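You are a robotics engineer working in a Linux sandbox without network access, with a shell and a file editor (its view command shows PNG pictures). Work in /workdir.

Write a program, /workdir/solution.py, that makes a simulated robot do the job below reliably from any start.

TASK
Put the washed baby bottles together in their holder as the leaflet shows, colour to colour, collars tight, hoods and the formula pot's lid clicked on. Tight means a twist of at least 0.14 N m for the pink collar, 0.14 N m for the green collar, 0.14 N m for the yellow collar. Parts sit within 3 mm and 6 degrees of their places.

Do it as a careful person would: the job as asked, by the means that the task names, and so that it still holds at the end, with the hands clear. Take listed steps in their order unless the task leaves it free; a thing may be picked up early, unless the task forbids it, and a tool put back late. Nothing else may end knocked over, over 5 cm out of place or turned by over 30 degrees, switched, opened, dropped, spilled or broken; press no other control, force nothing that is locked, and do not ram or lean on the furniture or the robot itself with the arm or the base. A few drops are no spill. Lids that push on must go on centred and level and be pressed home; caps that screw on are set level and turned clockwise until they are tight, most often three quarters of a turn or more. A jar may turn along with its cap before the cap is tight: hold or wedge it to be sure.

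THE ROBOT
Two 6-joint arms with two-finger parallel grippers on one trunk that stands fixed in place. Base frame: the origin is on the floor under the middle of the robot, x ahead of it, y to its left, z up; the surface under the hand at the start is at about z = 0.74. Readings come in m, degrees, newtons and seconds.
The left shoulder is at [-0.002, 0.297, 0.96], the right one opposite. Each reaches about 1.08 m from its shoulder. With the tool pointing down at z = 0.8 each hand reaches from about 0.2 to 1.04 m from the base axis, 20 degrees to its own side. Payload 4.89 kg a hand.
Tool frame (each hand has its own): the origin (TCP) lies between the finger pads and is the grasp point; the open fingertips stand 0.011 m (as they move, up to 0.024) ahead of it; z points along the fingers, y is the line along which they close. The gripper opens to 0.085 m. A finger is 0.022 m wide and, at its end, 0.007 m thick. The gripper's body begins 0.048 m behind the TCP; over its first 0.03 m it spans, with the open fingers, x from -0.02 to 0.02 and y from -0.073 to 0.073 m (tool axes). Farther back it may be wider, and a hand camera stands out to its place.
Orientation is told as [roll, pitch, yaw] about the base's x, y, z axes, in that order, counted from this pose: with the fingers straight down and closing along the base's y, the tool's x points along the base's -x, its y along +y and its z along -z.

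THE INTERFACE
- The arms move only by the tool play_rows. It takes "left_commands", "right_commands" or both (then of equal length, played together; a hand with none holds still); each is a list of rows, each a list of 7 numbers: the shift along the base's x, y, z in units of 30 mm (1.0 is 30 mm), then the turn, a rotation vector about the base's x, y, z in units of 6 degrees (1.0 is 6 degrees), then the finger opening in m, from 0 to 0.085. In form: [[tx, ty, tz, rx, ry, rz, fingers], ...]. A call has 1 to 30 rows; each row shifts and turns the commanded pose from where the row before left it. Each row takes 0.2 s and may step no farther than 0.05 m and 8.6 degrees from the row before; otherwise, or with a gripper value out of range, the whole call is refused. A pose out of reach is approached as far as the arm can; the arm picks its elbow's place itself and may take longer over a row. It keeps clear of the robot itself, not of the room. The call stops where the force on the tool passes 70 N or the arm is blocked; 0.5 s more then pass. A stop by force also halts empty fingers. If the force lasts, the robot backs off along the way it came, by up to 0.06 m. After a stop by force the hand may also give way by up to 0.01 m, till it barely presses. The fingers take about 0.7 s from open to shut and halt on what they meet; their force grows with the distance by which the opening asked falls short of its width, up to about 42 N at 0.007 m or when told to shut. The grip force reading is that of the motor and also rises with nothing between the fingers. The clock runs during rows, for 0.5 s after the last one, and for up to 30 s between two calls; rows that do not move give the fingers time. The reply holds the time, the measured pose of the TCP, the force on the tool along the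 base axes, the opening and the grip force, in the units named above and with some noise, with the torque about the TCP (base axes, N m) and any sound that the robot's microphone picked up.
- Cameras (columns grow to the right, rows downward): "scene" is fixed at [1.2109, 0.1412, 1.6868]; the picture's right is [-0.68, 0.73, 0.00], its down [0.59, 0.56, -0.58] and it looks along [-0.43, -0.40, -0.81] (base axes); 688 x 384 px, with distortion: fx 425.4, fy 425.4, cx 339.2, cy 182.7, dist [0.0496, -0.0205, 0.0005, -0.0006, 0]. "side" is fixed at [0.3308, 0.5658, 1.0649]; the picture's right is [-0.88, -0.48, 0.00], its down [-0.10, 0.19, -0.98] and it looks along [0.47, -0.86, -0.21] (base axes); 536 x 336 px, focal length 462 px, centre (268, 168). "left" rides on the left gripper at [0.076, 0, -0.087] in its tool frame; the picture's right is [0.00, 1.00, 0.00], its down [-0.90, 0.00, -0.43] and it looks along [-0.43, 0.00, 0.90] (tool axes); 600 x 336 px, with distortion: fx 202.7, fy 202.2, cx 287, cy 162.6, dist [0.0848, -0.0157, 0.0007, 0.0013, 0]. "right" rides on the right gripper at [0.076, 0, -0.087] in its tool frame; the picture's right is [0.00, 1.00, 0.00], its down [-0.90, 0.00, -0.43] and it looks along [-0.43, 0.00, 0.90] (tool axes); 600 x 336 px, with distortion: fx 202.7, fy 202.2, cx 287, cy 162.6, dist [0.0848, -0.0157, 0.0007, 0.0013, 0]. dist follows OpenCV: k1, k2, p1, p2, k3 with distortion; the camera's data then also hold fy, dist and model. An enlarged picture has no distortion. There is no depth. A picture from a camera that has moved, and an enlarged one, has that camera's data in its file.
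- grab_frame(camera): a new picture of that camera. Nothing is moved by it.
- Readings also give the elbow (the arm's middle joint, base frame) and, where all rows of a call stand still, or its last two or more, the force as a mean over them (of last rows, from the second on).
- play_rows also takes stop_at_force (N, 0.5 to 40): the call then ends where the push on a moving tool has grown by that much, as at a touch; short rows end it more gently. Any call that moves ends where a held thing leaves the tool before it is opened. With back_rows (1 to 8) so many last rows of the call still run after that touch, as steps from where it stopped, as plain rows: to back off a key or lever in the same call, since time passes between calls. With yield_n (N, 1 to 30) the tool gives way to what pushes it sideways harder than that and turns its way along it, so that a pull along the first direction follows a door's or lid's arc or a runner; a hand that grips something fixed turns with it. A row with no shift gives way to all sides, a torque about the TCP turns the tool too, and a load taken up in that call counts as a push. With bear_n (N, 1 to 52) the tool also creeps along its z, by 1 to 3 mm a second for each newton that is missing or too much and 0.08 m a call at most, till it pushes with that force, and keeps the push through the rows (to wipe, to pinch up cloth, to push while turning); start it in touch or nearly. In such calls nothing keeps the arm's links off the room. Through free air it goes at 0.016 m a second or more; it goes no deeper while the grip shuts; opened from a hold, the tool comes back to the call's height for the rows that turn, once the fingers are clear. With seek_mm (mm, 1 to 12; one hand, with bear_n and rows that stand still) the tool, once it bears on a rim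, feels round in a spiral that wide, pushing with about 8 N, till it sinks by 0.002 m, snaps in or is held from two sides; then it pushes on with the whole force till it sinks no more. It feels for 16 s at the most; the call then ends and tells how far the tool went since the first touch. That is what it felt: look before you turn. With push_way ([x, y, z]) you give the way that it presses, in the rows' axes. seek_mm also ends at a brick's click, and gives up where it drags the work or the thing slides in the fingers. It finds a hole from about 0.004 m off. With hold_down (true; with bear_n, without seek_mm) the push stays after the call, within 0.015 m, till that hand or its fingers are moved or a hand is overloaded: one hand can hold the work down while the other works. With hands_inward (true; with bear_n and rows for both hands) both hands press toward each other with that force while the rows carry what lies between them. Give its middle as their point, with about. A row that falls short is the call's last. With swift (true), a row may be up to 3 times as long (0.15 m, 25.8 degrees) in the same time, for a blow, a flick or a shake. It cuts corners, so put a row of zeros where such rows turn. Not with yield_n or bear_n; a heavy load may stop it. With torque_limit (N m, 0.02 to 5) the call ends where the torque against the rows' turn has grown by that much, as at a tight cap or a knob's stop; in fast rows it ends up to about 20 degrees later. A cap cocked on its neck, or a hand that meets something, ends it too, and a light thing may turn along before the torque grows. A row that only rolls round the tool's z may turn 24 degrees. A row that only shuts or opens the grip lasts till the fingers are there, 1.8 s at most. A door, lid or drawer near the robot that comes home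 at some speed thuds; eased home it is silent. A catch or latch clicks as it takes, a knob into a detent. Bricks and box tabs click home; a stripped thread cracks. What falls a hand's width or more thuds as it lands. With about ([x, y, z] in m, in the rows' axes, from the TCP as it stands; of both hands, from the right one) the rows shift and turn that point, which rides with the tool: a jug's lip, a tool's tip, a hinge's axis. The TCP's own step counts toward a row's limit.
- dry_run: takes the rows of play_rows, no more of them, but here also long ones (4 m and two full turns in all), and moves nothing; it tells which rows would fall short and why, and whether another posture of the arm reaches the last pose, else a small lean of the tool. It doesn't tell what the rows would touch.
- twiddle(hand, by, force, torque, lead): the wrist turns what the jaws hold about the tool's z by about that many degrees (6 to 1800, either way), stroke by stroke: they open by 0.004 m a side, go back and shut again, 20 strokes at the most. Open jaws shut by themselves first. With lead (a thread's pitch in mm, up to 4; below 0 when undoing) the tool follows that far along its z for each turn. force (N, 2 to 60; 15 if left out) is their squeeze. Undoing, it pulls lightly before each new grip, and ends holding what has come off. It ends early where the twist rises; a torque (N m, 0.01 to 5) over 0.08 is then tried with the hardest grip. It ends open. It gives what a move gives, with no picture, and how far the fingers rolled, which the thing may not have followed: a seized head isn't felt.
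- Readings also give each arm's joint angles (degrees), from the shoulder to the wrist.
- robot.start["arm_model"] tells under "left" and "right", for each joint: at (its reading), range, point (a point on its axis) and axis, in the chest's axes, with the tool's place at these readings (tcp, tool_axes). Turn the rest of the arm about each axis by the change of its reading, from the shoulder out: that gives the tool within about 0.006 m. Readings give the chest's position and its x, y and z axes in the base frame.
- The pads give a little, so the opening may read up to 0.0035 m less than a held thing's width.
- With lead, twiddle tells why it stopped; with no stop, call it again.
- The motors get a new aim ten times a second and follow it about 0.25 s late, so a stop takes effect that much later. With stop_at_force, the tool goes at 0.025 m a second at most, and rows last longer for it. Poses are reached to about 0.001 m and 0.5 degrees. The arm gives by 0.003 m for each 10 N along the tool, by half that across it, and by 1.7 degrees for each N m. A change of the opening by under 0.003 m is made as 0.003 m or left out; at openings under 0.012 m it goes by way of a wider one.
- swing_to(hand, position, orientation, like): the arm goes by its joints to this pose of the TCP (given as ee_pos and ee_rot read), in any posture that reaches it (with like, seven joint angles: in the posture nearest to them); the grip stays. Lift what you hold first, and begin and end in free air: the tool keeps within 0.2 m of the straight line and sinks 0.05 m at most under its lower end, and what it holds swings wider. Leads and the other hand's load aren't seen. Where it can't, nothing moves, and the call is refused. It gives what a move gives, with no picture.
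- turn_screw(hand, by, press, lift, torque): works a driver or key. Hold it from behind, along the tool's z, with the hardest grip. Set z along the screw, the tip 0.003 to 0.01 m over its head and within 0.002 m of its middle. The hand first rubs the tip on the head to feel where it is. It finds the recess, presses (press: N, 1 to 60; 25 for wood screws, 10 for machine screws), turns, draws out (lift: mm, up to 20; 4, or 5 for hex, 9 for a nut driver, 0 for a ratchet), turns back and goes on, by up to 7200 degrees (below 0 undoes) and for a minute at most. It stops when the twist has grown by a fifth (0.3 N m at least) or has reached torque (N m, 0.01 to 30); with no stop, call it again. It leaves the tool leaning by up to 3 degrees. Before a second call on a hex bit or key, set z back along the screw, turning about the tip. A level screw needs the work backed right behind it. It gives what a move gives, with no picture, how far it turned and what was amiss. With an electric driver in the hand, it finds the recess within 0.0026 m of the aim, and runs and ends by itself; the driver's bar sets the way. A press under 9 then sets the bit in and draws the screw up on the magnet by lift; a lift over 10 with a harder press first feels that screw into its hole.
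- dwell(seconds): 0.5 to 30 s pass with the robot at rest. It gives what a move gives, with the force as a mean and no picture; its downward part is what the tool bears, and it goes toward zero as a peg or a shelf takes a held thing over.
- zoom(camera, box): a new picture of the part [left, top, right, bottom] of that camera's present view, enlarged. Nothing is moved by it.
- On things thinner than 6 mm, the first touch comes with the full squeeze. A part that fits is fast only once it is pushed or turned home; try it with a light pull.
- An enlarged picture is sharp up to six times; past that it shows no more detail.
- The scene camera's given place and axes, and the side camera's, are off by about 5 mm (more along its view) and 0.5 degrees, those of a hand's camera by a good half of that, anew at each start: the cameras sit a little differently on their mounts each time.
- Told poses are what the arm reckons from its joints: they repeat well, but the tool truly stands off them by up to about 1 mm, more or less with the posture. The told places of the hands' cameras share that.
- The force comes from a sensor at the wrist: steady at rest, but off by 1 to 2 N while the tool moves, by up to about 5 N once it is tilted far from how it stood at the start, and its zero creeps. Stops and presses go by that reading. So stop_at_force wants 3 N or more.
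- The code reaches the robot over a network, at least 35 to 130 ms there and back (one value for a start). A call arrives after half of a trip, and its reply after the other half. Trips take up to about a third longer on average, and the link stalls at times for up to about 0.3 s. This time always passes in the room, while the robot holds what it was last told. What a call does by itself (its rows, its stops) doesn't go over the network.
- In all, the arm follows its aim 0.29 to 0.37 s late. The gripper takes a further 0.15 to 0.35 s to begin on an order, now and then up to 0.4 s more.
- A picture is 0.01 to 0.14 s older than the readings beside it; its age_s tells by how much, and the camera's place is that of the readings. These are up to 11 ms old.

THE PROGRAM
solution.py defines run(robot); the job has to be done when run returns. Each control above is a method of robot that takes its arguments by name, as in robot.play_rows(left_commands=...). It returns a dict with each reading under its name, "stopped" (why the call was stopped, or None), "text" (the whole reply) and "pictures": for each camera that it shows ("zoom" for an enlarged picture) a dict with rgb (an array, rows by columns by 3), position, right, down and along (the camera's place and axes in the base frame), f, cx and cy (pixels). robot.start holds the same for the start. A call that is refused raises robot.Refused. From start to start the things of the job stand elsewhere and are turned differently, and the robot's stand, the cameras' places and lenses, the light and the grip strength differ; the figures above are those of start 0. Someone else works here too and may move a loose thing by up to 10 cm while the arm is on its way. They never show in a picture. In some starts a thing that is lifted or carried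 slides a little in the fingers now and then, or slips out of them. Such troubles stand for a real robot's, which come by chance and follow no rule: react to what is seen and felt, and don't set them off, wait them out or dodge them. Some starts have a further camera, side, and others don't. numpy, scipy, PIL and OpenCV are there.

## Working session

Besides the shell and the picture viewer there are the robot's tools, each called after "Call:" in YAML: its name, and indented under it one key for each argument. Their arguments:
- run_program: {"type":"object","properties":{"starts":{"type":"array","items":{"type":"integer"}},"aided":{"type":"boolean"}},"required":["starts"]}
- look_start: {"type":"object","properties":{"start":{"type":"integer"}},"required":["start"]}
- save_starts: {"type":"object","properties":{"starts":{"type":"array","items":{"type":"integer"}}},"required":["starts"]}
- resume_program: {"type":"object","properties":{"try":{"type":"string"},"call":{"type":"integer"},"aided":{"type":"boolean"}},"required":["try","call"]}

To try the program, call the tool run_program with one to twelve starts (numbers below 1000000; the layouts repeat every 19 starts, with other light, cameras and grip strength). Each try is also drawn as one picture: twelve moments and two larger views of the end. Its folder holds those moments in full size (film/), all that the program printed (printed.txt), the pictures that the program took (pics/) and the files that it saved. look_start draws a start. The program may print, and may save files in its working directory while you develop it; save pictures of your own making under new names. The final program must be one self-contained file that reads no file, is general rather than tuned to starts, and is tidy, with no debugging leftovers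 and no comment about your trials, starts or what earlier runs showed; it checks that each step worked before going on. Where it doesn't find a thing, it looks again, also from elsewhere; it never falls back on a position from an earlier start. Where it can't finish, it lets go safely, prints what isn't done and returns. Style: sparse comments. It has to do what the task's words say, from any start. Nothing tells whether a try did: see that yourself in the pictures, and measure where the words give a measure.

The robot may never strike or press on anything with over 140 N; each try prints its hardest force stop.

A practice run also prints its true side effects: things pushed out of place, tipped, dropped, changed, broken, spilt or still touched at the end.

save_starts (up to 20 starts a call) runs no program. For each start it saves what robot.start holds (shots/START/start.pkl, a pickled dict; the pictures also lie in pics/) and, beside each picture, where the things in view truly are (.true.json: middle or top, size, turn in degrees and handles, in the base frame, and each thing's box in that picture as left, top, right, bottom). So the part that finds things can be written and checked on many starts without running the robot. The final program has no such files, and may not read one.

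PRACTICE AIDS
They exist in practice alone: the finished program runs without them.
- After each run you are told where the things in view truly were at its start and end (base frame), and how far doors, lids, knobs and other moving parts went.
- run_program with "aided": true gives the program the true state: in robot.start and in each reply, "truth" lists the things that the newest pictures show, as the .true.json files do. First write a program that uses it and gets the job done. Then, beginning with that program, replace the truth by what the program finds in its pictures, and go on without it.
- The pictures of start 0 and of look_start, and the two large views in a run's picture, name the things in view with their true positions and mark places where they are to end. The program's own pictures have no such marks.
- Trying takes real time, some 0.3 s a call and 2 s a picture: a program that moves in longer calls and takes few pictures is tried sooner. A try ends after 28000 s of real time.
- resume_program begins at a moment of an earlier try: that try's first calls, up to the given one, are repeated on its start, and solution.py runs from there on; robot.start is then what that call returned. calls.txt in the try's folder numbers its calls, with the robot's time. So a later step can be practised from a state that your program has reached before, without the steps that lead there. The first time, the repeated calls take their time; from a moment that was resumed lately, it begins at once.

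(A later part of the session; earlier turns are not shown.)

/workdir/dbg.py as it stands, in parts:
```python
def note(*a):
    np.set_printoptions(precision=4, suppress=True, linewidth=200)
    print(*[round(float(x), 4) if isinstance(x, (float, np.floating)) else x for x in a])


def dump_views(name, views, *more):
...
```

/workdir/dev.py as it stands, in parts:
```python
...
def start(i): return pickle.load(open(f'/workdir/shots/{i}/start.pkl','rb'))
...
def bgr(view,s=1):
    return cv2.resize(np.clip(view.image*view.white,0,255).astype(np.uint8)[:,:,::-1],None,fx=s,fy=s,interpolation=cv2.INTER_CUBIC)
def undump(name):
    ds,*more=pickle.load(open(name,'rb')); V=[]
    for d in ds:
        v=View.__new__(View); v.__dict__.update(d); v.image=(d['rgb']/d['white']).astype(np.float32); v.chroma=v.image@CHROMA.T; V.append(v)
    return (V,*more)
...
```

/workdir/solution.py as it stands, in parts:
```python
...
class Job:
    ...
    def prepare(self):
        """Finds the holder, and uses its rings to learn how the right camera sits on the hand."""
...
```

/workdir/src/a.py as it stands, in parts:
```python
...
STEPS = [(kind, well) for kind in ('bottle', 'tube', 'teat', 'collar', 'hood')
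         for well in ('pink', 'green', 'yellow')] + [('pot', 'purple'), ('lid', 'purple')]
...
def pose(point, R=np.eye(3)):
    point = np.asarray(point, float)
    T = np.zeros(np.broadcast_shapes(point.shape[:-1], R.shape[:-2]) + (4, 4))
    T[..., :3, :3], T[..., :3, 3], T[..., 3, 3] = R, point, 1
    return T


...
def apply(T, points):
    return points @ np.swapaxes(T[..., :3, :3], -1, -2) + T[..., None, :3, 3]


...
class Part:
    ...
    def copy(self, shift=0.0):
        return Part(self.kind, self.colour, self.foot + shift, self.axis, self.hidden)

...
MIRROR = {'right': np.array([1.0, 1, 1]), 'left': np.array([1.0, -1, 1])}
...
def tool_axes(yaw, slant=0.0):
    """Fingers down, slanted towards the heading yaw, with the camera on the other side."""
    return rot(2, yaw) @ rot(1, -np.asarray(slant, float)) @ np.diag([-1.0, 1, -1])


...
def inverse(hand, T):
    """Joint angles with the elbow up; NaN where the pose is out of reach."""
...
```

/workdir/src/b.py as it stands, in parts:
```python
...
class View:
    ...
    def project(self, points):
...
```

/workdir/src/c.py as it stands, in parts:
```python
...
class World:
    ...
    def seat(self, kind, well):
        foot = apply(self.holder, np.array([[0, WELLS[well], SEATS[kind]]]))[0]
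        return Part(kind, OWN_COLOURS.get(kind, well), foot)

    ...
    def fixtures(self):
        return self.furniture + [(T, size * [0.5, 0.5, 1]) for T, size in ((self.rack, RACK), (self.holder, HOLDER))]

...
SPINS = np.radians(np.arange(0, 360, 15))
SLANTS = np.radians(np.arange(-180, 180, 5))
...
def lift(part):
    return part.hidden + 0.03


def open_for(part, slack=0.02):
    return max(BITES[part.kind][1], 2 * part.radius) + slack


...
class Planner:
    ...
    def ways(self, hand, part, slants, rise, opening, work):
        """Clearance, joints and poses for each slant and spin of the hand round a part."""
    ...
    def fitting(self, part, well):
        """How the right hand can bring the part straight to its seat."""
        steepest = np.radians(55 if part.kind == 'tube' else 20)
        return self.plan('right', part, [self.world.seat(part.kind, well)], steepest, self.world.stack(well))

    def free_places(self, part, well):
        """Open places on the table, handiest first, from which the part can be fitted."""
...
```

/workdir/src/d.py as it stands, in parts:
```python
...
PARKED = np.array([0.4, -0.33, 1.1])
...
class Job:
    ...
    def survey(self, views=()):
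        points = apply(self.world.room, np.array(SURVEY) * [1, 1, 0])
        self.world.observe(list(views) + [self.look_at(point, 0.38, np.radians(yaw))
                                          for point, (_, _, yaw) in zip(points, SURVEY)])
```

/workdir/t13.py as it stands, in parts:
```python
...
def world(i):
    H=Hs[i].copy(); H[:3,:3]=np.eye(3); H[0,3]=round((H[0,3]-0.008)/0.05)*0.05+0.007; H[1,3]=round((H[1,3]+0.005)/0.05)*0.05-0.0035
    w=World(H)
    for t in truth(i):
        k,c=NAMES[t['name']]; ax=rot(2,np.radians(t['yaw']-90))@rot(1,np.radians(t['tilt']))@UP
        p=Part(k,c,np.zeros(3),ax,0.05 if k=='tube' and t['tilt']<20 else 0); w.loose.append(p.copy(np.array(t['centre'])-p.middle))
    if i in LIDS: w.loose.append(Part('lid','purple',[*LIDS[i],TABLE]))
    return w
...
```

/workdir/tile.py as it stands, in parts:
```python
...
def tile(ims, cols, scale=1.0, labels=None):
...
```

```bash
cd /workdir && cat src/d.py; cat dbg.py; cat e6.py; cat dev.py; cat ed.py; cat t13.py; cat t11.py
```

```text
# ---------------------------------------------------------------- moving

class Arm:
    def __init__(self, robot, readings, hand):
        self.robot, self.readings, self.hand = robot, readings, hand
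        self.opening, self.mount, self.white = 0.085, np.eye(4), None
        self.held, self.heard = None, ''

    def read(self, name):
        return np.array(self.readings[f'{self.hand}_{name}'], float)

    @property
    def pose(self):
        R = Rotation.from_euler('xyz', self.read('ee_rot'), degrees=True).as_matrix()
        return pose(self.read('ee_pos'), R @ tool_axes(0))

    @property
    def joints(self):
        return np.radians(np.delete(self.read('joint angles'), 2))

    def load(self):
        """Spheres round the held part, in the tool frame."""
        if self.held is None:
            return None
        spheres = self.held.spheres()
        return np.c_[apply(self.held.frame, spheres[:, :3]), spheres[:, 3]]

    def play(self, poses=(), opening=None, rest=1, step=0.045, **options):
        """Goes through the poses and rests for some rows. Returns why it stopped early, or None."""
        self.opening = self.opening if opening is None else float(opening)
        rows, last = [], self.pose
        for T in poses:
            shift, spin = between(last, T)
            n = int(max(norm(shift) / step, np.degrees(norm(spin)) / 8.3)) + 1
            rows += [np.r_[shift / n / 0.03, np.degrees(spin) / n / 6, self.opening].tolist()] * n
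            last = T
        rows += [[0.0] * 6 + [self.opening]] * rest
        for first in range(0, len(rows), 30):
            reply = self.robot.play_rows(**{self.hand + '_commands': rows[first:first + 30]}, **options)
            self.readings.update(reply)
            self.heard += ' '.join(line for line in reply['text'].splitlines() if line.startswith('heard'))
            if reply['stopped']:
                if 'left the tool' in reply['stopped']:
                    self.held = None
                    raise Trouble('the part slipped out of the fingers')
                return reply['stopped']
        return None

    def off(self, T):
        shift, spin = between(self.pose, T)
        return max(norm(shift), 0.08 * norm(spin))

    def go(self, poses, opening=None, **options):
        """Like play, but the hand has to get there."""
        stopped = self.play(poses, opening, **options)
        if stopped or self.off(poses[-1]) > 0.012:
            raise Trouble(f'the {self.hand} arm did not get there: {stopped}')

    def follow(self, path, opening=None):
        poses = []
        for a, b in zip(path[:-1], path[1:]):
            if np.abs(b - a).max() > 1e-4:
                fine = forward(self.hand, np.linspace(a, b, 200))[0]
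                shifts = norm(np.diff(fine[:, :3, 3], axis=0))
                spins = norm(rotvec(fine[1:, :3, :3] @ fine[:-1, :3, :3].transpose(0, 2, 1)))
                rows = np.cumsum(np.maximum(shifts / 0.04, np.degrees(spins) / 7.8))
                marks = np.linspace(0, rows[-1], int(rows[-1]) + 2)[1:]
                poses += list(fine[np.minimum(np.searchsorted(rows, marks) + 1, 199)]) + [fine[-1]]
        if poses:
            self.go(poses, opening, rest=0)

    def settle(self, T):
        for _ in range(3):
            if self.off(T) < 0.0004:
                break
            self.go([T])

    def look(self):
        reply = self.robot.grab_frame(camera=self.hand)
        view = View(reply['pictures'][self.hand], self.mount, self.white)
        self.white = view.white
        spheres = gripper_spheres(float(np.clip(self.read('gripper_width'), 0, 0.085)))[:-6]
        view.cover(apply(self.pose, spheres[:, :3]), spheres[:, 3] + 0.001)
        return view


# ---------------------------------------------------------------- the job

# Places to look at for loose parts, counted from the holder's middle, each with the camera's heading.
SURVEY = [(-0.2, -0.15, 0), (-0.03, -0.27, -90), (0.12, -0.22, -15), (0.12, 0.22, 15), (-0.03, 0.28, 75), (-0.2, 0.17, 15)]
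PARKED = np.array([0.4, -0.33, 1.1])
STEEPEST = {'tube': np.radians(55)}


class Job:
    def __init__(self, robot):
        self.robot, readings = robot, dict(robot.start)
        self.arms = {hand: Arm(robot, readings, hand) for hand in MIRROR}
        self.right = self.arms['right']
        self.world = self.planner = None

    def travel(self, arm, T, opening=None):
        if self.active is not arm:
            self.park(self.active)
            self.active = arm
        widest = arm.opening if opening is None else max(opening, arm.opening)
        widest = widest if arm.held is None else BITES[arm.held.kind][1]
        arm.follow(self.planner.route(arm.hand, T, widest, arm.load()), opening)

    def park(self, arm):
        T = pose(PARKED * MIRROR[arm.hand] + [0, 0.06 * (arm.hand == 'left'), 0], tool_axes(0))
        arm.follow(self.planner.route(arm.hand, T, 0.085, arm.load()))

    def look_at(self, point, distance, yaw=0.0):
        for arm in self.arms.values():
            T = self.planner.viewpoint(arm.hand, point, distance, yaw, 0.085)
            if T is not None:
                self.travel(arm, T, 0.085)
                arm.play()
                return arm.look()
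        raise Trouble('a place cannot be looked at')

    def prepare(self):
        """Finds the holder, and uses its rings to learn how the right camera sits on the hand."""
        holder, seen = spot_holder([View(picture) for picture in self.robot.start['pictures'].values()])
        self.world = World(holder)
        self.planner = Planner(self.world, lambda hand: self.arms[hand].joints)
        self.active = self.arms['left']
        views = []
        for y, distance, yaw in ((0, 0.33, 0), (0.03, 0.2, -80), (-0.03, 0.2, 80), (0, 0.22, 0)):
            views.append(self.look_at(apply(holder, np.array([[0, y, HOLDER[2]]]))[0], distance, np.radians(yaw)))
            if len(views) == 1:
                holder = self.world.holder = spot_holder(views)[0]
        holder, self.right.mount, share = fit_holder(views, holder, np.eye(4), calibrate=True)
        note('holder', holder[:2, 3], seen, share, self.right.mount[:3, 3], rotvec(self.right.mount[:3, :3]))
        self.world.__init__(holder)
        self.survey(views)

    def survey(self, views=()):
        points = apply(self.world.room, np.array(SURVEY) * [1, 1, 0])
        self.world.observe(list(views) + [self.look_at(point, 0.38, np.radians(yaw))
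                                          for point, (_, _, yaw) in zip(points, SURVEY)])


def note(*a):
    np.set_printoptions(precision=4, suppress=True, linewidth=200)
    print(*[round(float(x), 4) if isinstance(x, (float, np.floating)) else x for x in a])


def dump_views(name, views, *more):
    import pickle
    out = []
    for v in views:
        d = {k: x for k, x in v.__dict__.items() if k not in ('image', 'chroma', 'masks', 'saturation', 'unexplained')}
        d['rgb'] = np.round(v.image * v.white).astype(np.uint8)
        out.append(d)
    pickle.dump((out,) + more, open(name, 'wb'))
def run(robot):
    import pickle, time
    job = Job(robot); log=[]
    ob=World.observe
    def observe(self, views):
        dump_views('survey.pkl',views,self.holder); t=time.time(); r=ob(self,views); note('observe',time.time()-t); return r
    World.observe=observe
    job.prepare()
    note(len(job.world.loose), job.right.readings['time'], job.right.white)
    job.right.play(opening=0.0); note('grip',job.right.read('grasp_force'))
import glob, pickle, time, sys, json
src=''.join(open(f).read() for f in sorted(glob.glob('/workdir/src/[a-e].py')))
exec(compile(src,'sol','exec'))
import cam
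from tile import tile
from truth import truth
np.set_printoptions(precision=4,suppress=True,linewidth=170)
def start(i): return pickle.load(open(f'/workdir/shots/{i}/start.pkl','rb'))
def draw(img,view,part,col=(0,255,0),s=1):
    P,N=outline(view,part)
    for u in view.project(P): cv2.circle(img,(int((u[0]+.5)*s),int((u[1]+.5)*s)),1 if s>1 else 0,col,-1)
def bgr(view,s=1):
    return cv2.resize(np.clip(view.image*view.white,0,255).astype(np.uint8)[:,:,::-1],None,fx=s,fy=s,interpolation=cv2.INTER_CUBIC)
def undump(name):
    ds,*more=pickle.load(open(name,'rb')); V=[]
    for d in ds:
        v=View.__new__(View); v.__dict__.update(d); v.image=(d['rgb']/d['white']).astype(np.float32); v.chroma=v.image@CHROMA.T; V.append(v)
    return (V,*more)
NAMES={'vent tube':('tube','blue'),'teat':('teat','amber'),'formula pot':('pot','purple'),'formula pot lid':('lid','purple')}
for c in ('pink','green','yellow'): NAMES.update({c+' baby bottle':('bottle',c),c+' collar':('collar',c),c+' hood':('hood',c)})
def sub(f,a,b):
    f='/workdir/src/'+f+'.py'; s=open(f).read(); assert s.count(a)==1,(f,a,s.count(a)); open(f,'w').write(s.replace(a,b))
def span(f,a,b,new):
    f='/workdir/src/'+f+'.py'; s=open(f).read(); assert s.count(a)==1,(f,a,s.count(a)); i=s.index(a); j=s.index(b,i) if b else len(s); open(f,'w').write(s[:i]+new+s[j:])
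from dev import *
Hs=pickle.load(open('v/H.pkl','rb'))
LIDS={0:(1.076,-0.581)}
def world(i):
    H=Hs[i].copy(); H[:3,:3]=np.eye(3); H[0,3]=round((H[0,3]-0.008)/0.05)*0.05+0.007; H[1,3]=round((H[1,3]+0.005)/0.05)*0.05-0.0035
    w=World(H)
    for t in truth(i):
        k,c=NAMES[t['name']]; ax=rot(2,np.radians(t['yaw']-90))@rot(1,np.radians(t['tilt']))@UP
        p=Part(k,c,np.zeros(3),ax,0.05 if k=='tube' and t['tilt']<20 else 0); w.loose.append(p.copy(np.array(t['centre'])-p.middle))
    if i in LIDS: w.loose.append(Part('lid','purple',[*LIDS[i],TABLE]))
    return w
def sim(i):
    w=world(i); Q={h:inverse(h,pose(PARKED*MIRROR[h]+[0,0.06*(h=='left'),0],tool_axes(0))) for h in MIRROR}; Q0=dict(Q)
    pl=Planner(w,lambda h:Q[h]); out=[]; t=time.time()
    def run(plan,rise):
        h=plan.hand; part=plan.part; G=plan.grasp
        for o in MIRROR:
            if o!=h: Q[o]=Q0[o]
        try:
            pl.route(h,backed(G,standoff(part)),open_for(part)); Q[h]=inverse(h,shifted(G,UP*lift(part)))
            w.loose.remove(part); S=part.spheres(); load=np.c_[apply(np.linalg.inv(G)@part.frame,S[:,:3]),S[:,3]]
            pl.route(h,shifted(plan.place,UP*rise),BITES[part.kind][1],load)
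        except Trouble as e:
            out.append(f'ROUTE!{part.kind}')
            if part in w.loose: w.loose.remove(part)
        Q[h]=inverse(h,backed(plan.place,standoff(part)))
        if h=='left': Q[h]=Q0[h]
    for kind,well in STEPS:
        goal=w.seat(kind,well); parts=[p for p in w.loose if (p.kind,p.colour)==(kind,goal.colour)]
        if not parts: continue
        plans=[p for p in (pl.fitting(p,well) for p in parts) if p]
        if not plans:
            st=next((s for s in (pl.staging(p,well) for p in parts) if s),None)
            if not st: out.append(f'FAIL!{kind}{well[0]}{(parts[0].middle-w.holder[:3,3])[:2].round(2)}'); w.loose.remove(parts[0]); w.fitted[kind,well]=goal; continue
            out.append(f'[{st.hand[0]}{np.degrees(st.slant):.0f}/{st.cost:.0f}]'); run(st,0.03); w.loose.append(st.goal); plans=[pl.fitting(st.goal,well)]
        p=min(plans,key=lambda p:p.cost); run(p,0.03+ENTRIES[kind]); w.fitted[kind,well]=goal
        out.append(f'{kind[:2]}{np.degrees(p.slant):.0f}'+(f'/{p.cost:.1f}' if p.cost>(5.5 if kind=='tube' else 1.2) else ''))
    print(i,f'{time.time()-t:.0f}s',' '.join(out),flush=True)
if __name__=='__main__':
    for i in map(int,sys.argv[1:]): sim(i)
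from dev import *
import re
def check(run,show=None,verbose=True):
    i=int(re.search(r'start(\d+)',run).group(1))%19
    V,H=undump(run+'/survey.pkl'); w=World(H); t=time.time()
    if hasattr(w,'find_rack'): w.find_rack(V)
    F=w.observe(V); t=time.time()-t
    T=[(NAMES[t['name']],np.array(t['centre'])) for t in truth(i) if t['name'] in NAMES]; left=list(F); err=[]; sc=[]; miss=[]
    for (k,c),p in T:
        m=[f for f in left if (f.kind,f.colour)==(k,c) and norm(f.middle-p)<0.015]
        if m: left.remove(m[0]); err.append(norm(m[0].middle-p)); sc.append((round(float(m[0].score),2),k,c))
        else: miss.append((k,c,p))
    print(run,f't={t:.1f} maxerr {max(err)*1000:.1f}',sorted(sc)[:2],'MISS',miss,'EXTRA',[(f.kind,f.colour,(f.middle-H[:3,3]).round(3).tolist(),round(np.degrees(f.tilt)),round(float(f.score),2)) for f in left])
    if show:
        ims=[]
        for v in [V[k] for k in show]:
            im=bgr(v); im[v.open==0]//=3; im[v.open==0,2]+=40
            for f in F: draw(im,v,f)
            ims.append(im)
        cv2.imwrite('v/a.png',tile(ims,2))
    return w,V
if __name__=='__main__':
    import cProfile,pstats
    check('runs/024_start7')
    cProfile.run("check('runs/024_start17',[4,5,6,7])",'v/prof'); pstats.Stats('v/prof').sort_stats('cumtime').print_stats(16)
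```

View /workdir/start0/pics/000_scene.png

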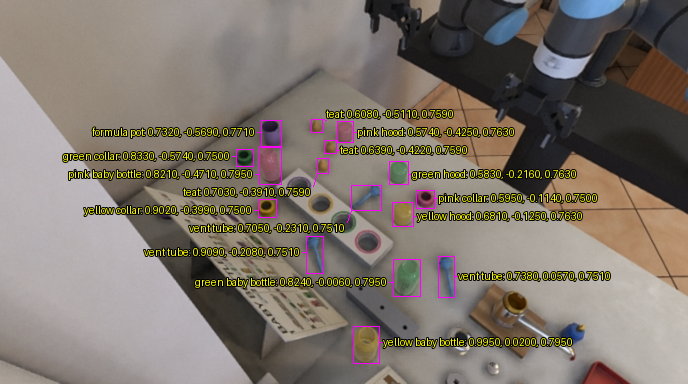

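```bash
cd /workdir && cat > t14.py <<'EOF'
from t13 import *
i=int(sys.argv[1])
w=world(i); Q={h:inverse(h,pose(PARKED*MIRROR[h]+[0,0.06*(h=='left'),0],tool_axes(0))) for h in MIRROR}
pl=Planner(w,lambda h:Q[h])
print('holder',w.holder[:3,3])
for kind,well in STEPS[:3]:
    g=w.seat(kind,well); w.loose.remove([p for p in w.loose if (p.kind,p.colour)==(kind,g.colour)][0]); w.fitted[kind,well]=g
for p in w.loose:
    if p.kind=='tube':
        print('tube',p.middle,(p.middle-w.holder[:3,3]).round(3),np.degrees(p.heading).round(),np.degrees(p.tilt).round())
        for h in MIRROR:
            room,q,T=pl.ways(h,p,SLANTS,lift(p),open_for(p),[p])
            print('  ',h,'best room',room.max().round(4),[(int(np.degrees(SLANTS[k]).round()),int(np.degrees(SPINS[j]).round()),round(room[k,j]*1000)) for k,j in zip(*np.nonzero(room>-0.004))])
        print('   fit',pl.fitting(p,'pink'), len(list(pl.free_places(p,'pink'))))
EOF
python3 t14.py 1; python3 t14.py 2
```

```text
holder [ 0.657  -0.3035  0.74  ]
tube [ 0.834 -0.02   0.751] [0.177 0.284 0.011] -104.0 81.0
   right best room 0.0015 [(-95, 180, 1), (-90, 180, 1), (-85, 180, -1), (-80, 180, -2), (-75, 180, -4), (75, 0, -4), (80, 0, -2), (85, 0, -1), (90, 0, 1), (95, 0, 1)]
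   left best room 0.0022 [(-115, 180, -1), (-110, 180, 0), (-105, 180, 2), (-100, 180, 2), (-95, 180, 1), (-90, 180, 1), (-85, 180, -1), (-80, 180, -2), (-75, 180, -4), (75, 0, -4), (80, 0, -2), (85, 0, -1), (90, 0, 1), (95, 0, 1), (100, 0, 2), (105, 0, 0)]
   fit None 93
tube [0.787 0.044 0.751] [0.13  0.348 0.011] 121.0 80.0
   right best room 0.0105 [(-85, 180, -1), (-80, 180, 2), (-75, 180, 5), (-70, 180, 8), (-65, 180, 10), (-60, 180, 9), (-55, 180, 8), (-50, 180, -3), (40, 0, 2), (45, 0, 4), (50, 0, 6), (55, 0, 8), (60, 0, 9), (65, 0, 10), (70, 0, 8), (75, 0, 5), (80, 0, 2), (85, 0, -1)]
   left best room 0.0105 [(-85, 180, -1), (-80, 180, 2), (-75, 180, 5), (-70, 180, 8), (-65, 180, 10), (-60, 180, 9), (-55, 180, 8), (-50, 180, -3), (40, 0, 2), (45, 0, 4), (50, 0, 6), (55, 0, 8), (60, 0, 9), (65, 0, 10), (70, 0, 8), (75, 0, 5), (80, 0, 2), (85, 0, -1)]
   fit <dev.Plan object at 0x7fdc4f945650> 93
tube [ 0.782 -0.163  0.751] [0.125 0.141 0.011] -134.0 80.0
   right best room 0.0156 [(-110, 180, -2), (-105, 180, 0), (-100, 180, 3), (-95, 180, 5), (-90, 180, 7), (-85, 180, 10), (-80, 180, 1), (65, 0, 0), (70, 0, 9), (75, 0, 16), (80, 0, 13), (85, 0, 10), (90, 0, 7), (95, 0, 5), (100, 0, 3)]
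   left best room -1.0 []
   fit None 93
holder [ 0.757  -0.2035  0.74  ]
tube [0.922 0.02  0.751] [0.165 0.224 0.011] 94.0 80.0
   right best room -0.0266 []
   left best room -0.0074 []
   fit None 89
tube [0.618 0.068 0.751] [-0.139  0.272  0.011] -59.0 80.0
   right best room 0.0316 [(-140, 180, 18), (-135, 180, 21), (-130, 180, 22), (-125, 180, 24), (-120, 180, 26), (-115, 180, 27), (-110, 180, 28), (-105, 180, 29), (-100, 180, 30), (-95, 180, 31), (-90, 180, 31), (-85, 180, 31), (-80, 180, 32), (-75, 180, 31), (-70, 180, 29), (-65, 180, 20), (-60, 180, 11), (-55, 180, 6), (-50, 180, -3), (40, 0, -1), (45, 0, 9), (50, 0, 21), (55, 0, 25), (60, 0, 27), (65, 0, 28), (70, 0, 29), (75, 0, 31), (80, 0, 32), (85, 0, 31), (90, 0, 31), (95, 0, 31), (100, 0, 30), (105, 0, 29), (110, 0, 28), (115, 0, 27), (120, 0, 26), (125, 0, 19), (130, 0, 7)]
   left best room 0.0316 [(-140, 180, 5), (-135, 180, 21), (-130, 180, 22), (-125, 180, 24), (-120, 180, 26), (-115, 180, 27), (-110, 180, 28), (-105, 180, 29), (-100, 180, 30), (-95, 180, 31), (-90, 180, 31), (-85, 180, 31), (-80, 180, 32), (-75, 180, 31), (-70, 180, 29), (-65, 180, 20), (-60, 180, 11), (-55, 180, 6), (-50, 180, -3), (40, 0, -1), (45, 0, 9), (50, 0, 21), (55, 0, 25), (60, 0, 27), (65, 0, 28), (70, 0, 29), (75, 0, 31), (80, 0, 32), (85, 0, 31), (90, 0, 31), (95, 0, 31), (100, 0, 30), (105, 0, 29), (110, 0, 28), (115, 0, 27), (120, 0, 26), (125, 0, 19), (130, 0, 7)]
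   fit <dev.Plan object at 0x7f627f6095d0> 85
tube [ 0.568 -0.107  0.751] [-0.189  0.097  0.011] -3.0 80.0
   right best room 0.0316 [(-140, 180, -1), (-135, 180, 15), (-130, 180, 22), (-125, 180, 24), (-120, 180, 26), (-115, 180, 27), (-110, 180, 28), (-105, 180, 29), (-100, 180, 30), (-95, 180, 31), (-90, 180, 31), (-85, 180, 31), (-80, 180, 32), (-75, 180, 22), (-70, 180, 15), (-65, 180, 5), (-60, 180, -4), (45, 0, -1), (50, 0, 6), (55, 0, 16), (60, 0, 23), (65, 0, 26), (70, 0, 29), (75, 0, 31), (80, 0, 32), (85, 0, 31), (90, 0, 31), (95, 0, 31), (100, 0, 30), (105, 0, 29), (110, 0, 28), (115, 0, 22), (120, 0, 11), (125, 0, -1)]
   left best room 0.0316 [(-140, 180, 4), (-135, 180, 15), (-130, 180, 22), (-125, 180, 24), (-120, 180, 26), (-115, 180, 27), (-110, 180, 28), (-105, 180, 29), (-100, 180, 30), (-95, 180, 31), (-90, 180, 31), (-85, 180, 31), (-80, 180, 32), (-75, 180, 22), (-70, 180, 15), (-65, 180, 5), (-60, 180, -4), (50, 0, 6), (55, 0, 16), (60, 0, 23), (65, 0, 26), (70, 0, 29), (75, 0, 31), (80, 0, 32), (85, 0, 31), (90, 0, 31), (95, 0, 31), (100, 0, 30), (105, 0, 29), (110, 0, 28), (115, 0, 22), (120, 0, 11), (125, 0, -1)]
   fit <dev.Plan object at 0x7f627f6094d0> 87
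```

```bash
cd /workdir && cat > t15.py <<'EOF'
from t13 import *
ims=[]
for i in map(int,sys.argv[1:]):
    s=start(i); v=View(s['pictures']['scene']); w=world(i)
    c=v.project(apply(w.holder,np.array([[0.08,0.22,0]]))[0]).astype(int)
    S=3; im=bgr(v,S)
    def line(P,col):
        u=((v.project(np.array(P))+.5)*S).astype(np.int32); cv2.polylines(im,[u],True,col,1)
    T,h=w.fixtures()[-2]
    line(apply(T,np.array([[a*h[0],b*h[1],h[2]] for a,b in ((1,1),(1,-1),(-1,-1),(-1,1))])),(0,255,0))
    for T,h in w.furniture[-2:]:
        line(apply(T,np.array([[-h[0],b*h[1],a*h[2]] for a,b in ((1,1),(1,-1),(0,-1),(0,1))])),(0,0,255))
    im=np.pad(im,((400,400),(400,400),(0,0)))[c[1]*S+400-230:c[1]*S+400+230,c[0]*S+400-300:c[0]*S+400+300].copy()
    cv2.putText(im,str(i),(5,25),0,1,(0,255,255),2); ims.append(im)
cv2.imwrite('v/a.png',tile(ims,3))
EOF
python3 t15.py 1 2 3 7 8 10 11 12 16
```

```text
(no output)
```

View /workdir/v/a.png

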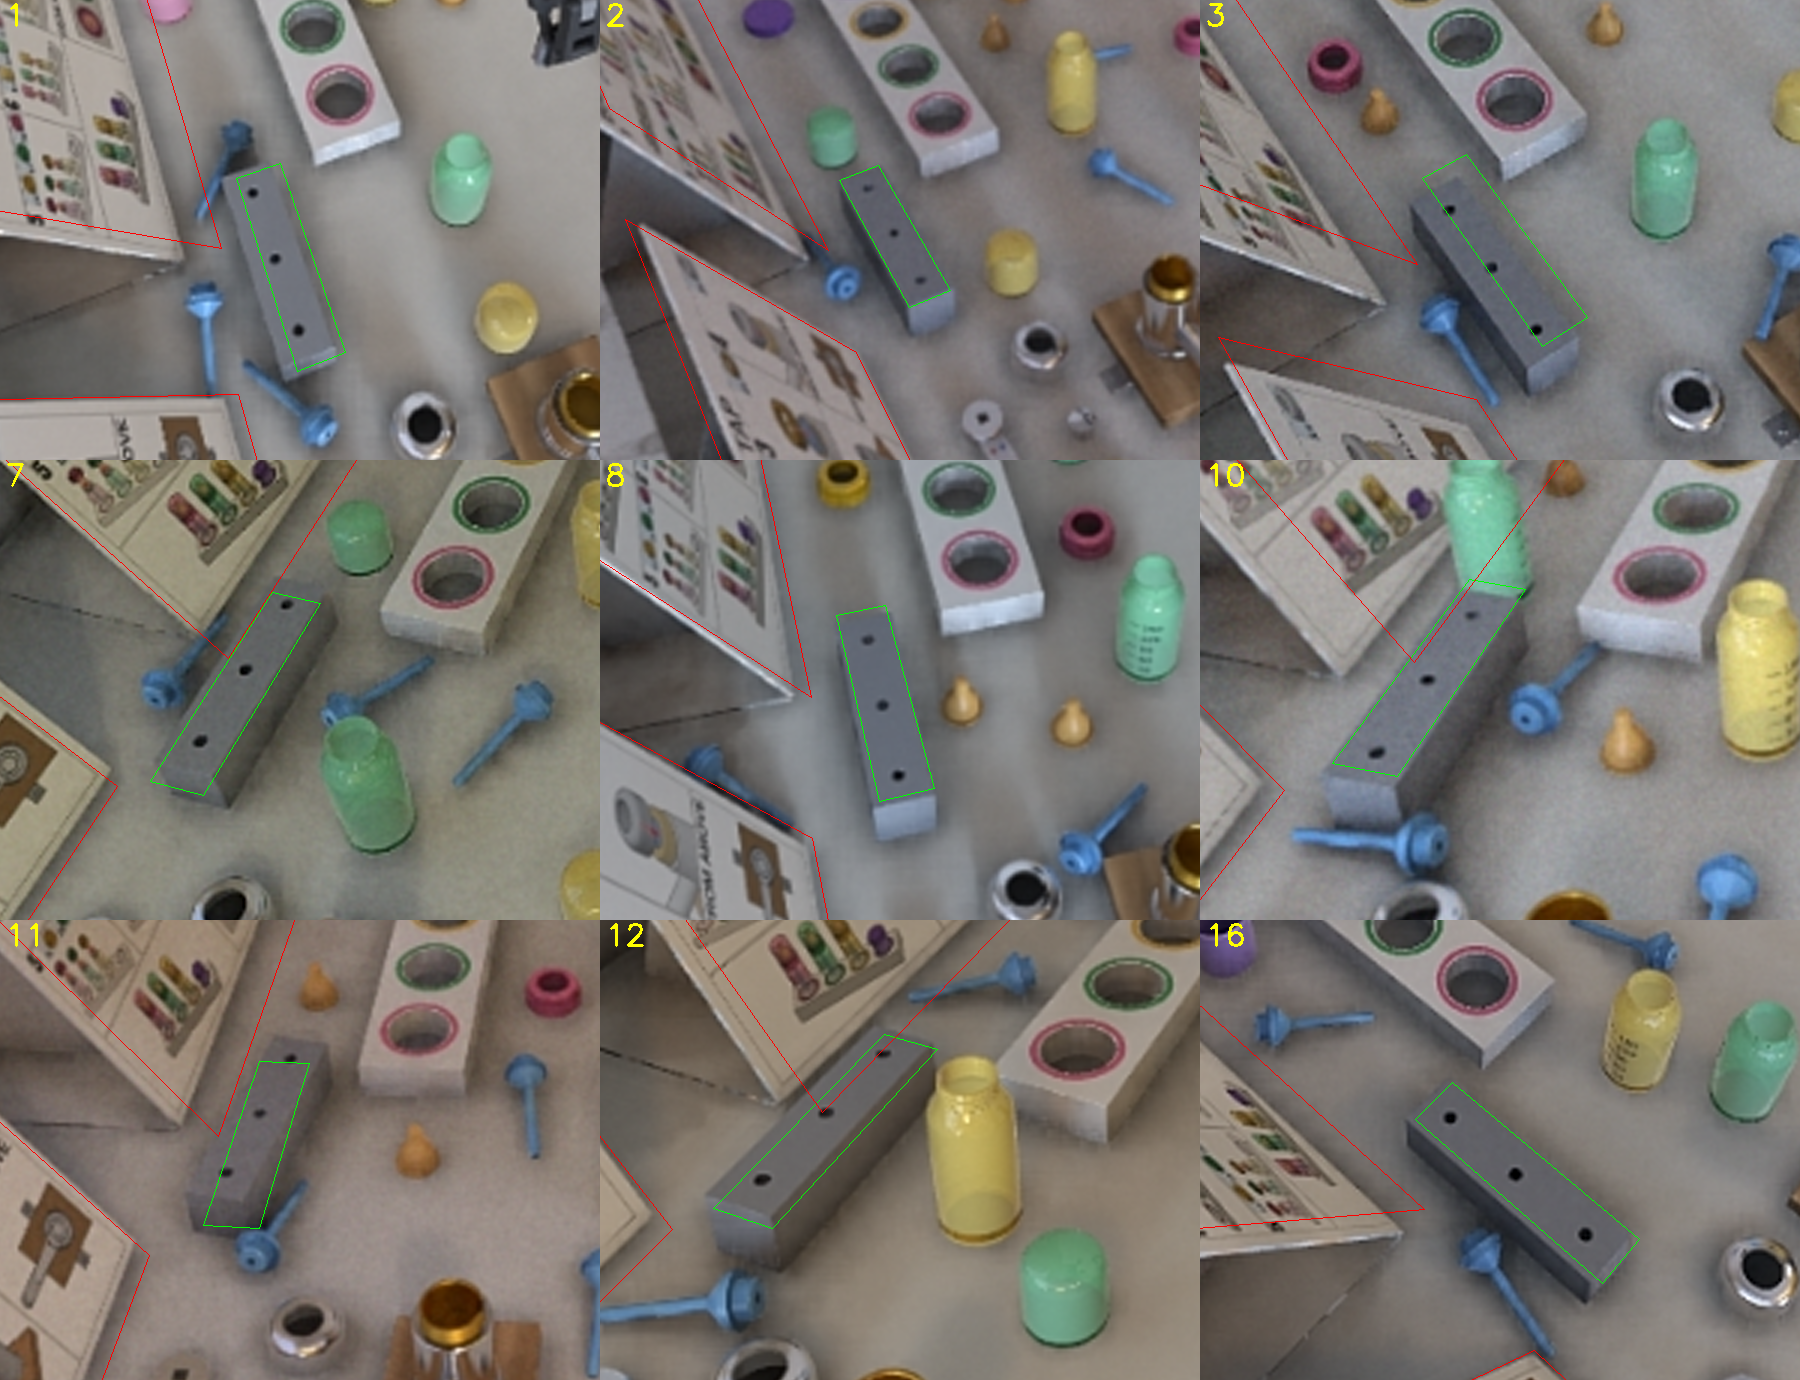

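```bash
cd /workdir && ls runs/02[2-4]*/survey.pkl; cat > t16.py <<'EOF'
from t13 import *
V,H=undump(sys.argv[1]+'/survey.pkl'); w=World(H); ims=[]
for k in map(int,sys.argv[2:]):
    v=V[k]; S=2; im=bgr(v,S)
    def line(P,col):
        P=np.array(P); P=np.concatenate([np.linspace(a,b,30) for a,b in zip(P,np.roll(P,-1,0))])
        u=((v.project(P)+.5)*S).astype(np.int32); cv2.polylines(im,[u],True,col,1)
    T,h=w.fixtures()[-2]
    line(apply(T,np.array([[a*h[0],b*h[1],h[2]] for a,b in ((1,1),(1,-1),(-1,-1),(-1,1))])),(0,255,0))
    for T,h in w.furniture[-2:]:
        line(apply(T,np.array([[-h[0],b*h[1],a*h[2]] for a,b in ((1,1),(1,-1),(0,-1),(0,1))])),(0,0,255))
    cv2.putText(im,str(k),(5,25),0,1,(0,255,255),2); ims.append(im)
cv2.imwrite('v/a.png',tile(ims,1 if len(ims)<3 else 2)); print(len(V))
EOF
python3 t16.py runs/024_start7 0 6 7 8
```

```text
runs/023_start0/survey.pkl
runs/024_start17/survey.pkl
runs/024_start7/survey.pklTraceback (most recent call last):
  File "/workdir/t16.py", line 4, in <module>
    v=V[k]; S=2; im=bgr(v,S)
      ~^^^
IndexError: list index out of range
```

View /workdir/v/a.png

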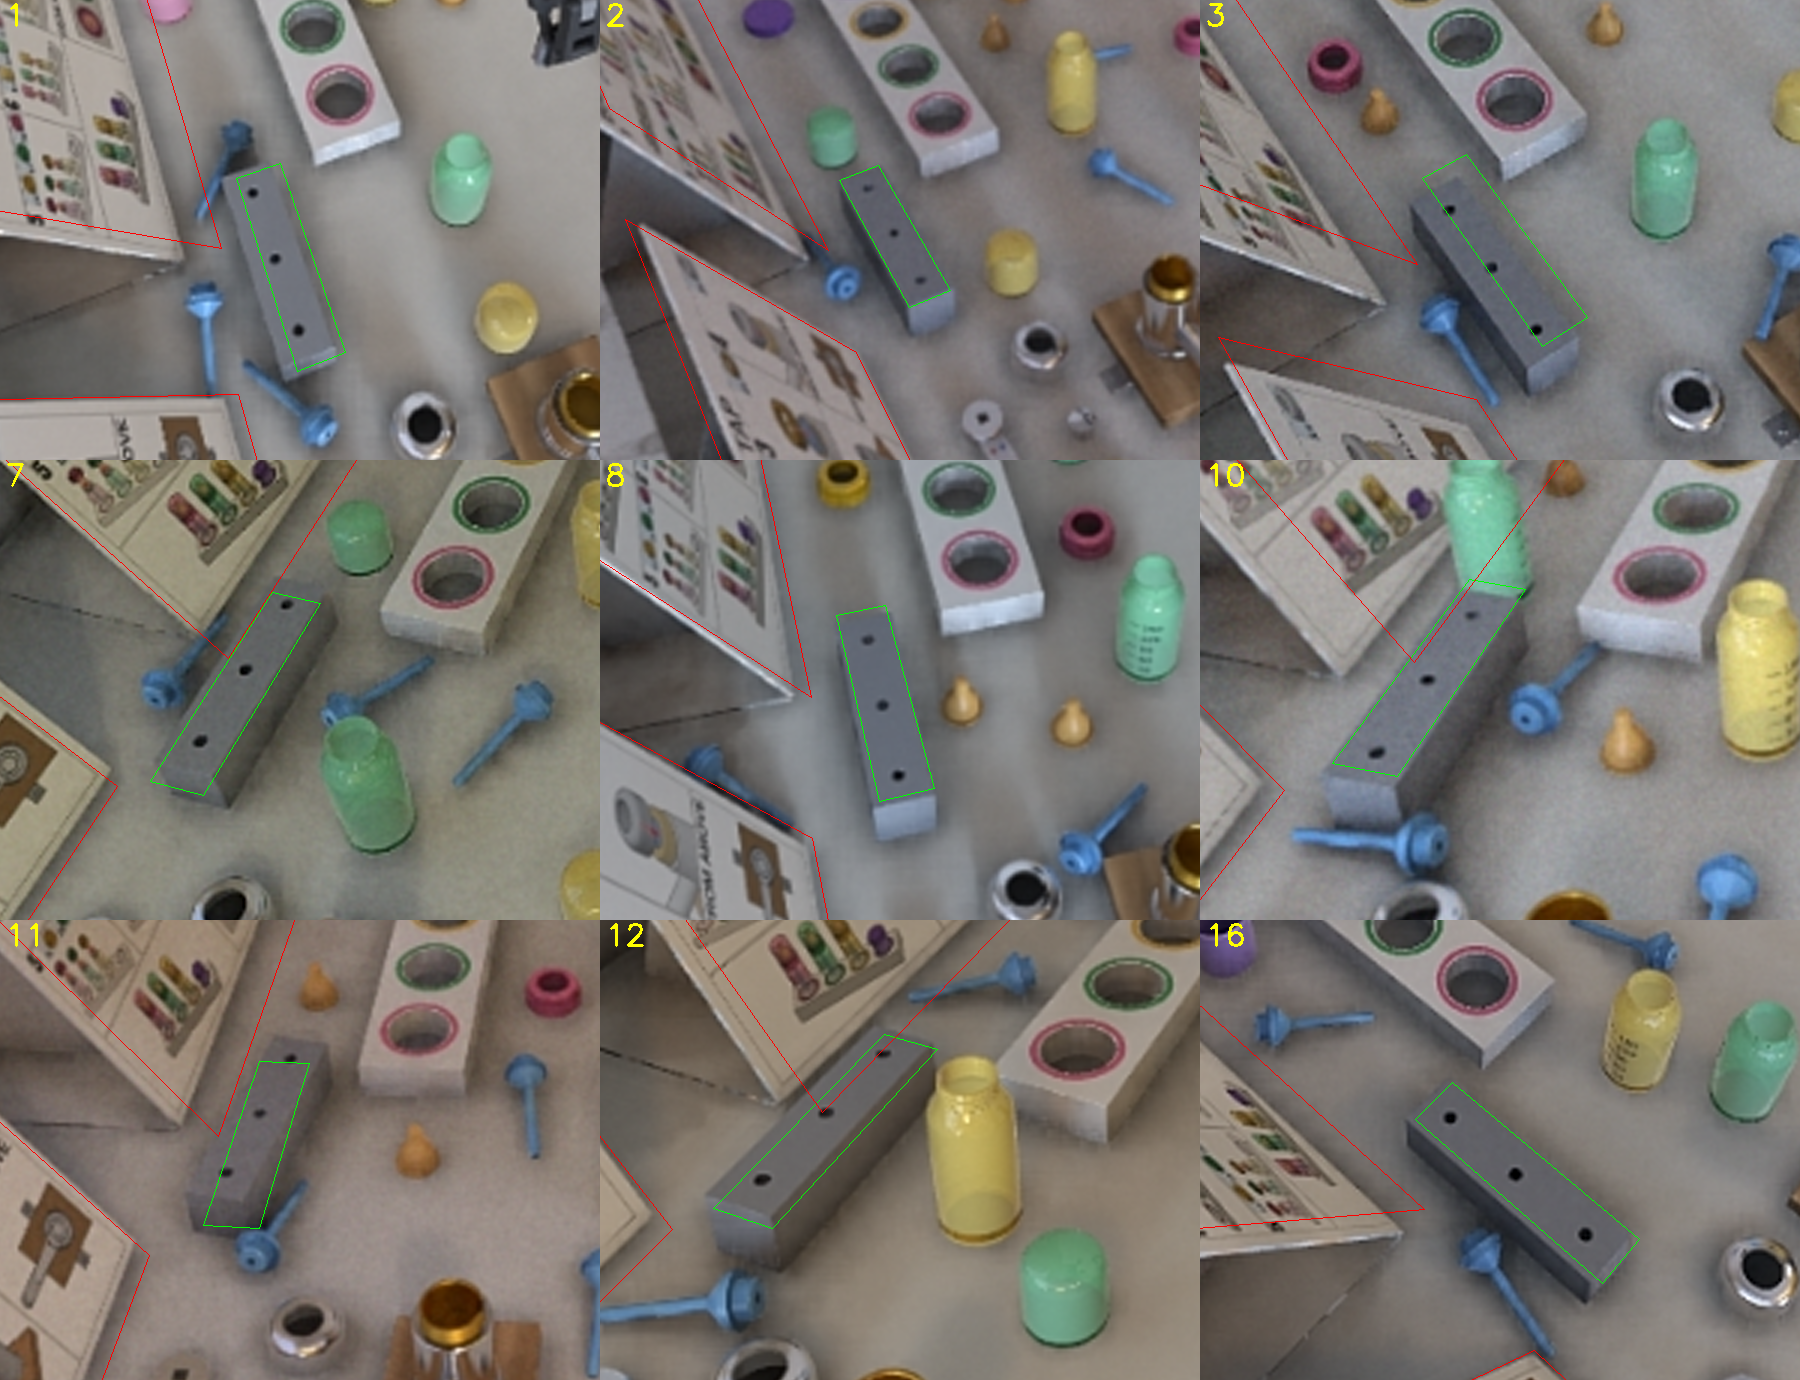

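```bash
cd /workdir && python3 t16.py runs/024_start7 0 6
```

```text
8
```

View /workdir/v/a.png

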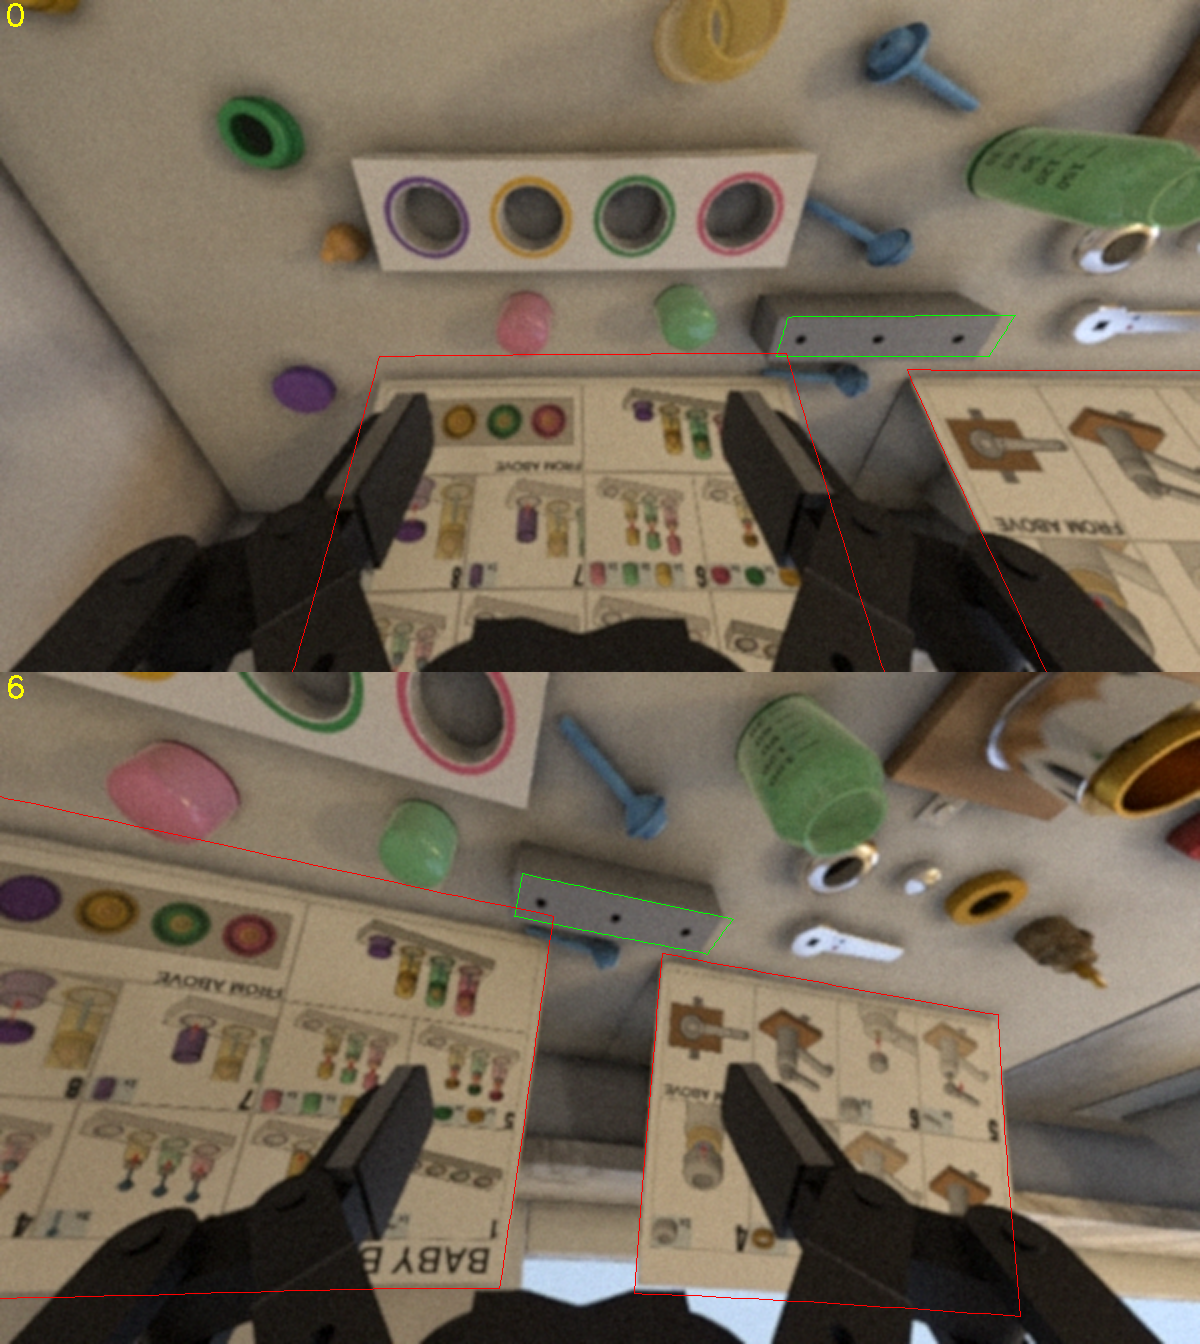

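```bash
cd /workdir && python3 t16.py runs/023_start0 0 && cp v/a.png v/b.png && python3 t16.py runs/024_start17 0 && python3 -c "
import cv2,numpy as np
cv2.imwrite('v/a.png',np.vstack([cv2.imread('v/b.png'),cv2.imread('v/a.png')]))"
```

```text
Traceback (most recent call last):
  File "/workdir/t16.py", line 2, in <module>
    V,H=undump(sys.argv[1]+'/survey.pkl'); w=World(H); ims=[]
        ~~~~~~^^^^^^^^^^^^^^^^^^^^^^^^^^^
  File "/workdir/dev.py", line 15, in undump
    ds,*more=pickle.load(open(name,'rb')); V=[]
             ~~~~~~~~~~~^^^^^^^^^^^^^^^^^
EOFError: Ran out of input
```

View /workdir/v/a.png

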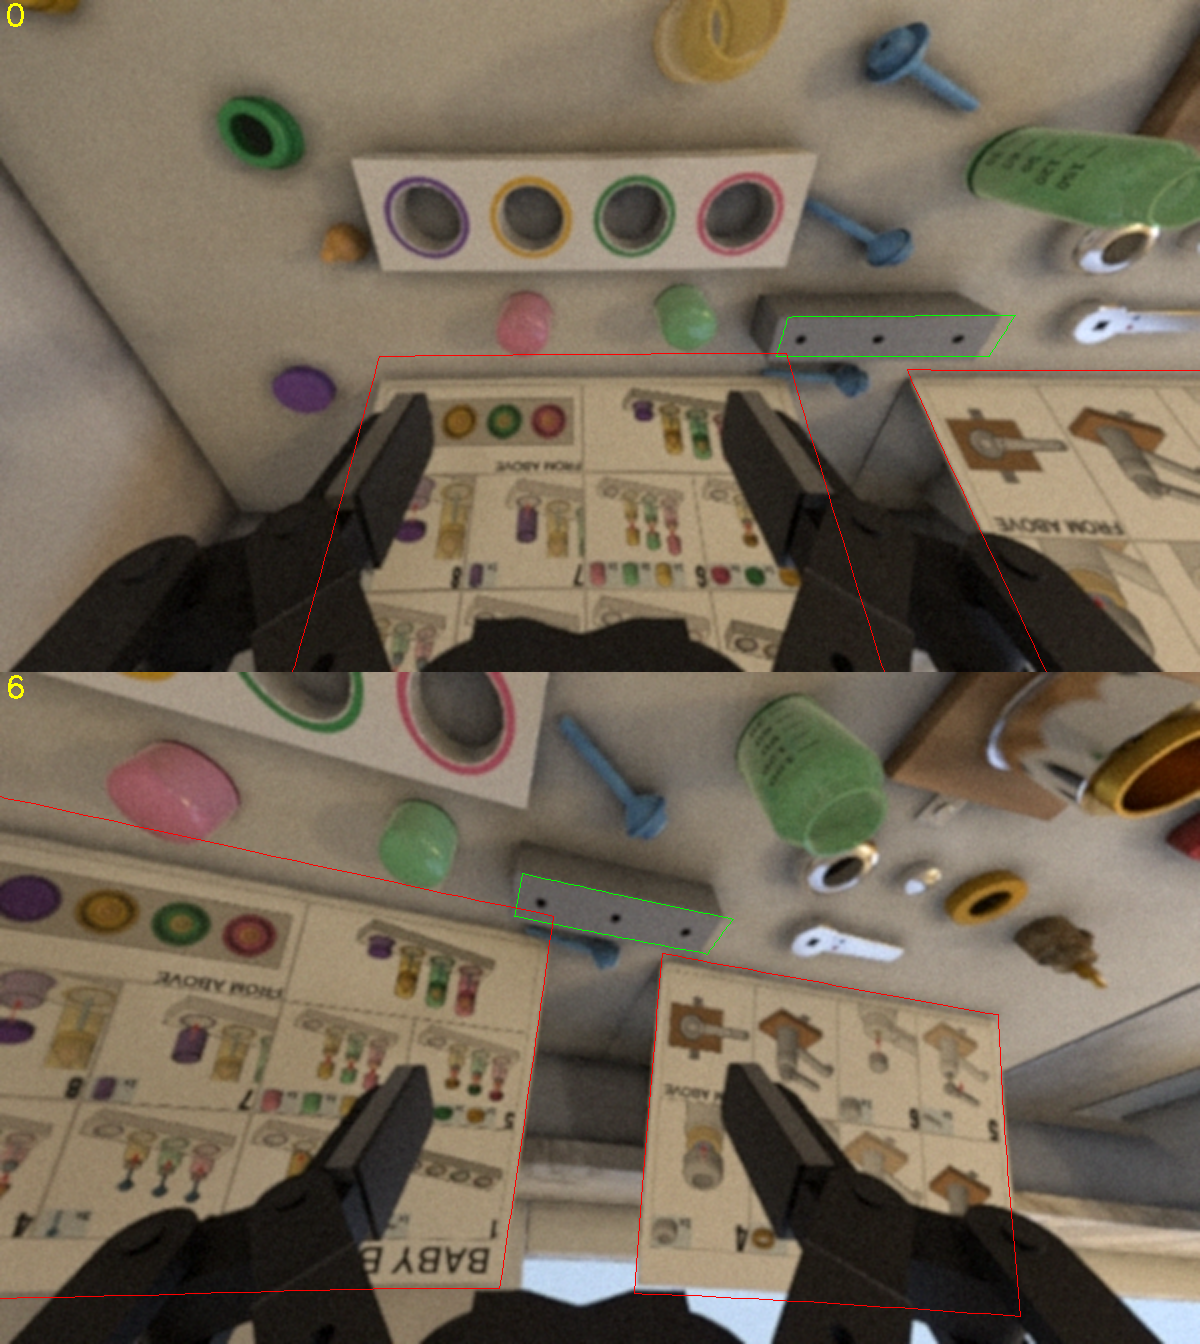

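```bash
cd /workdir && cat > e6.py <<'EOF'
def run(robot):
    job = Job(robot)
    def observe(self, views):
        dump_views('survey.pkl',views,self.holder)
    World.observe=observe
    job.prepare()
    note(job.right.readings['time'])
EOF
cat src/[a-d].py dbg.py e6.py > solution.py
```

```text
(no output)
```

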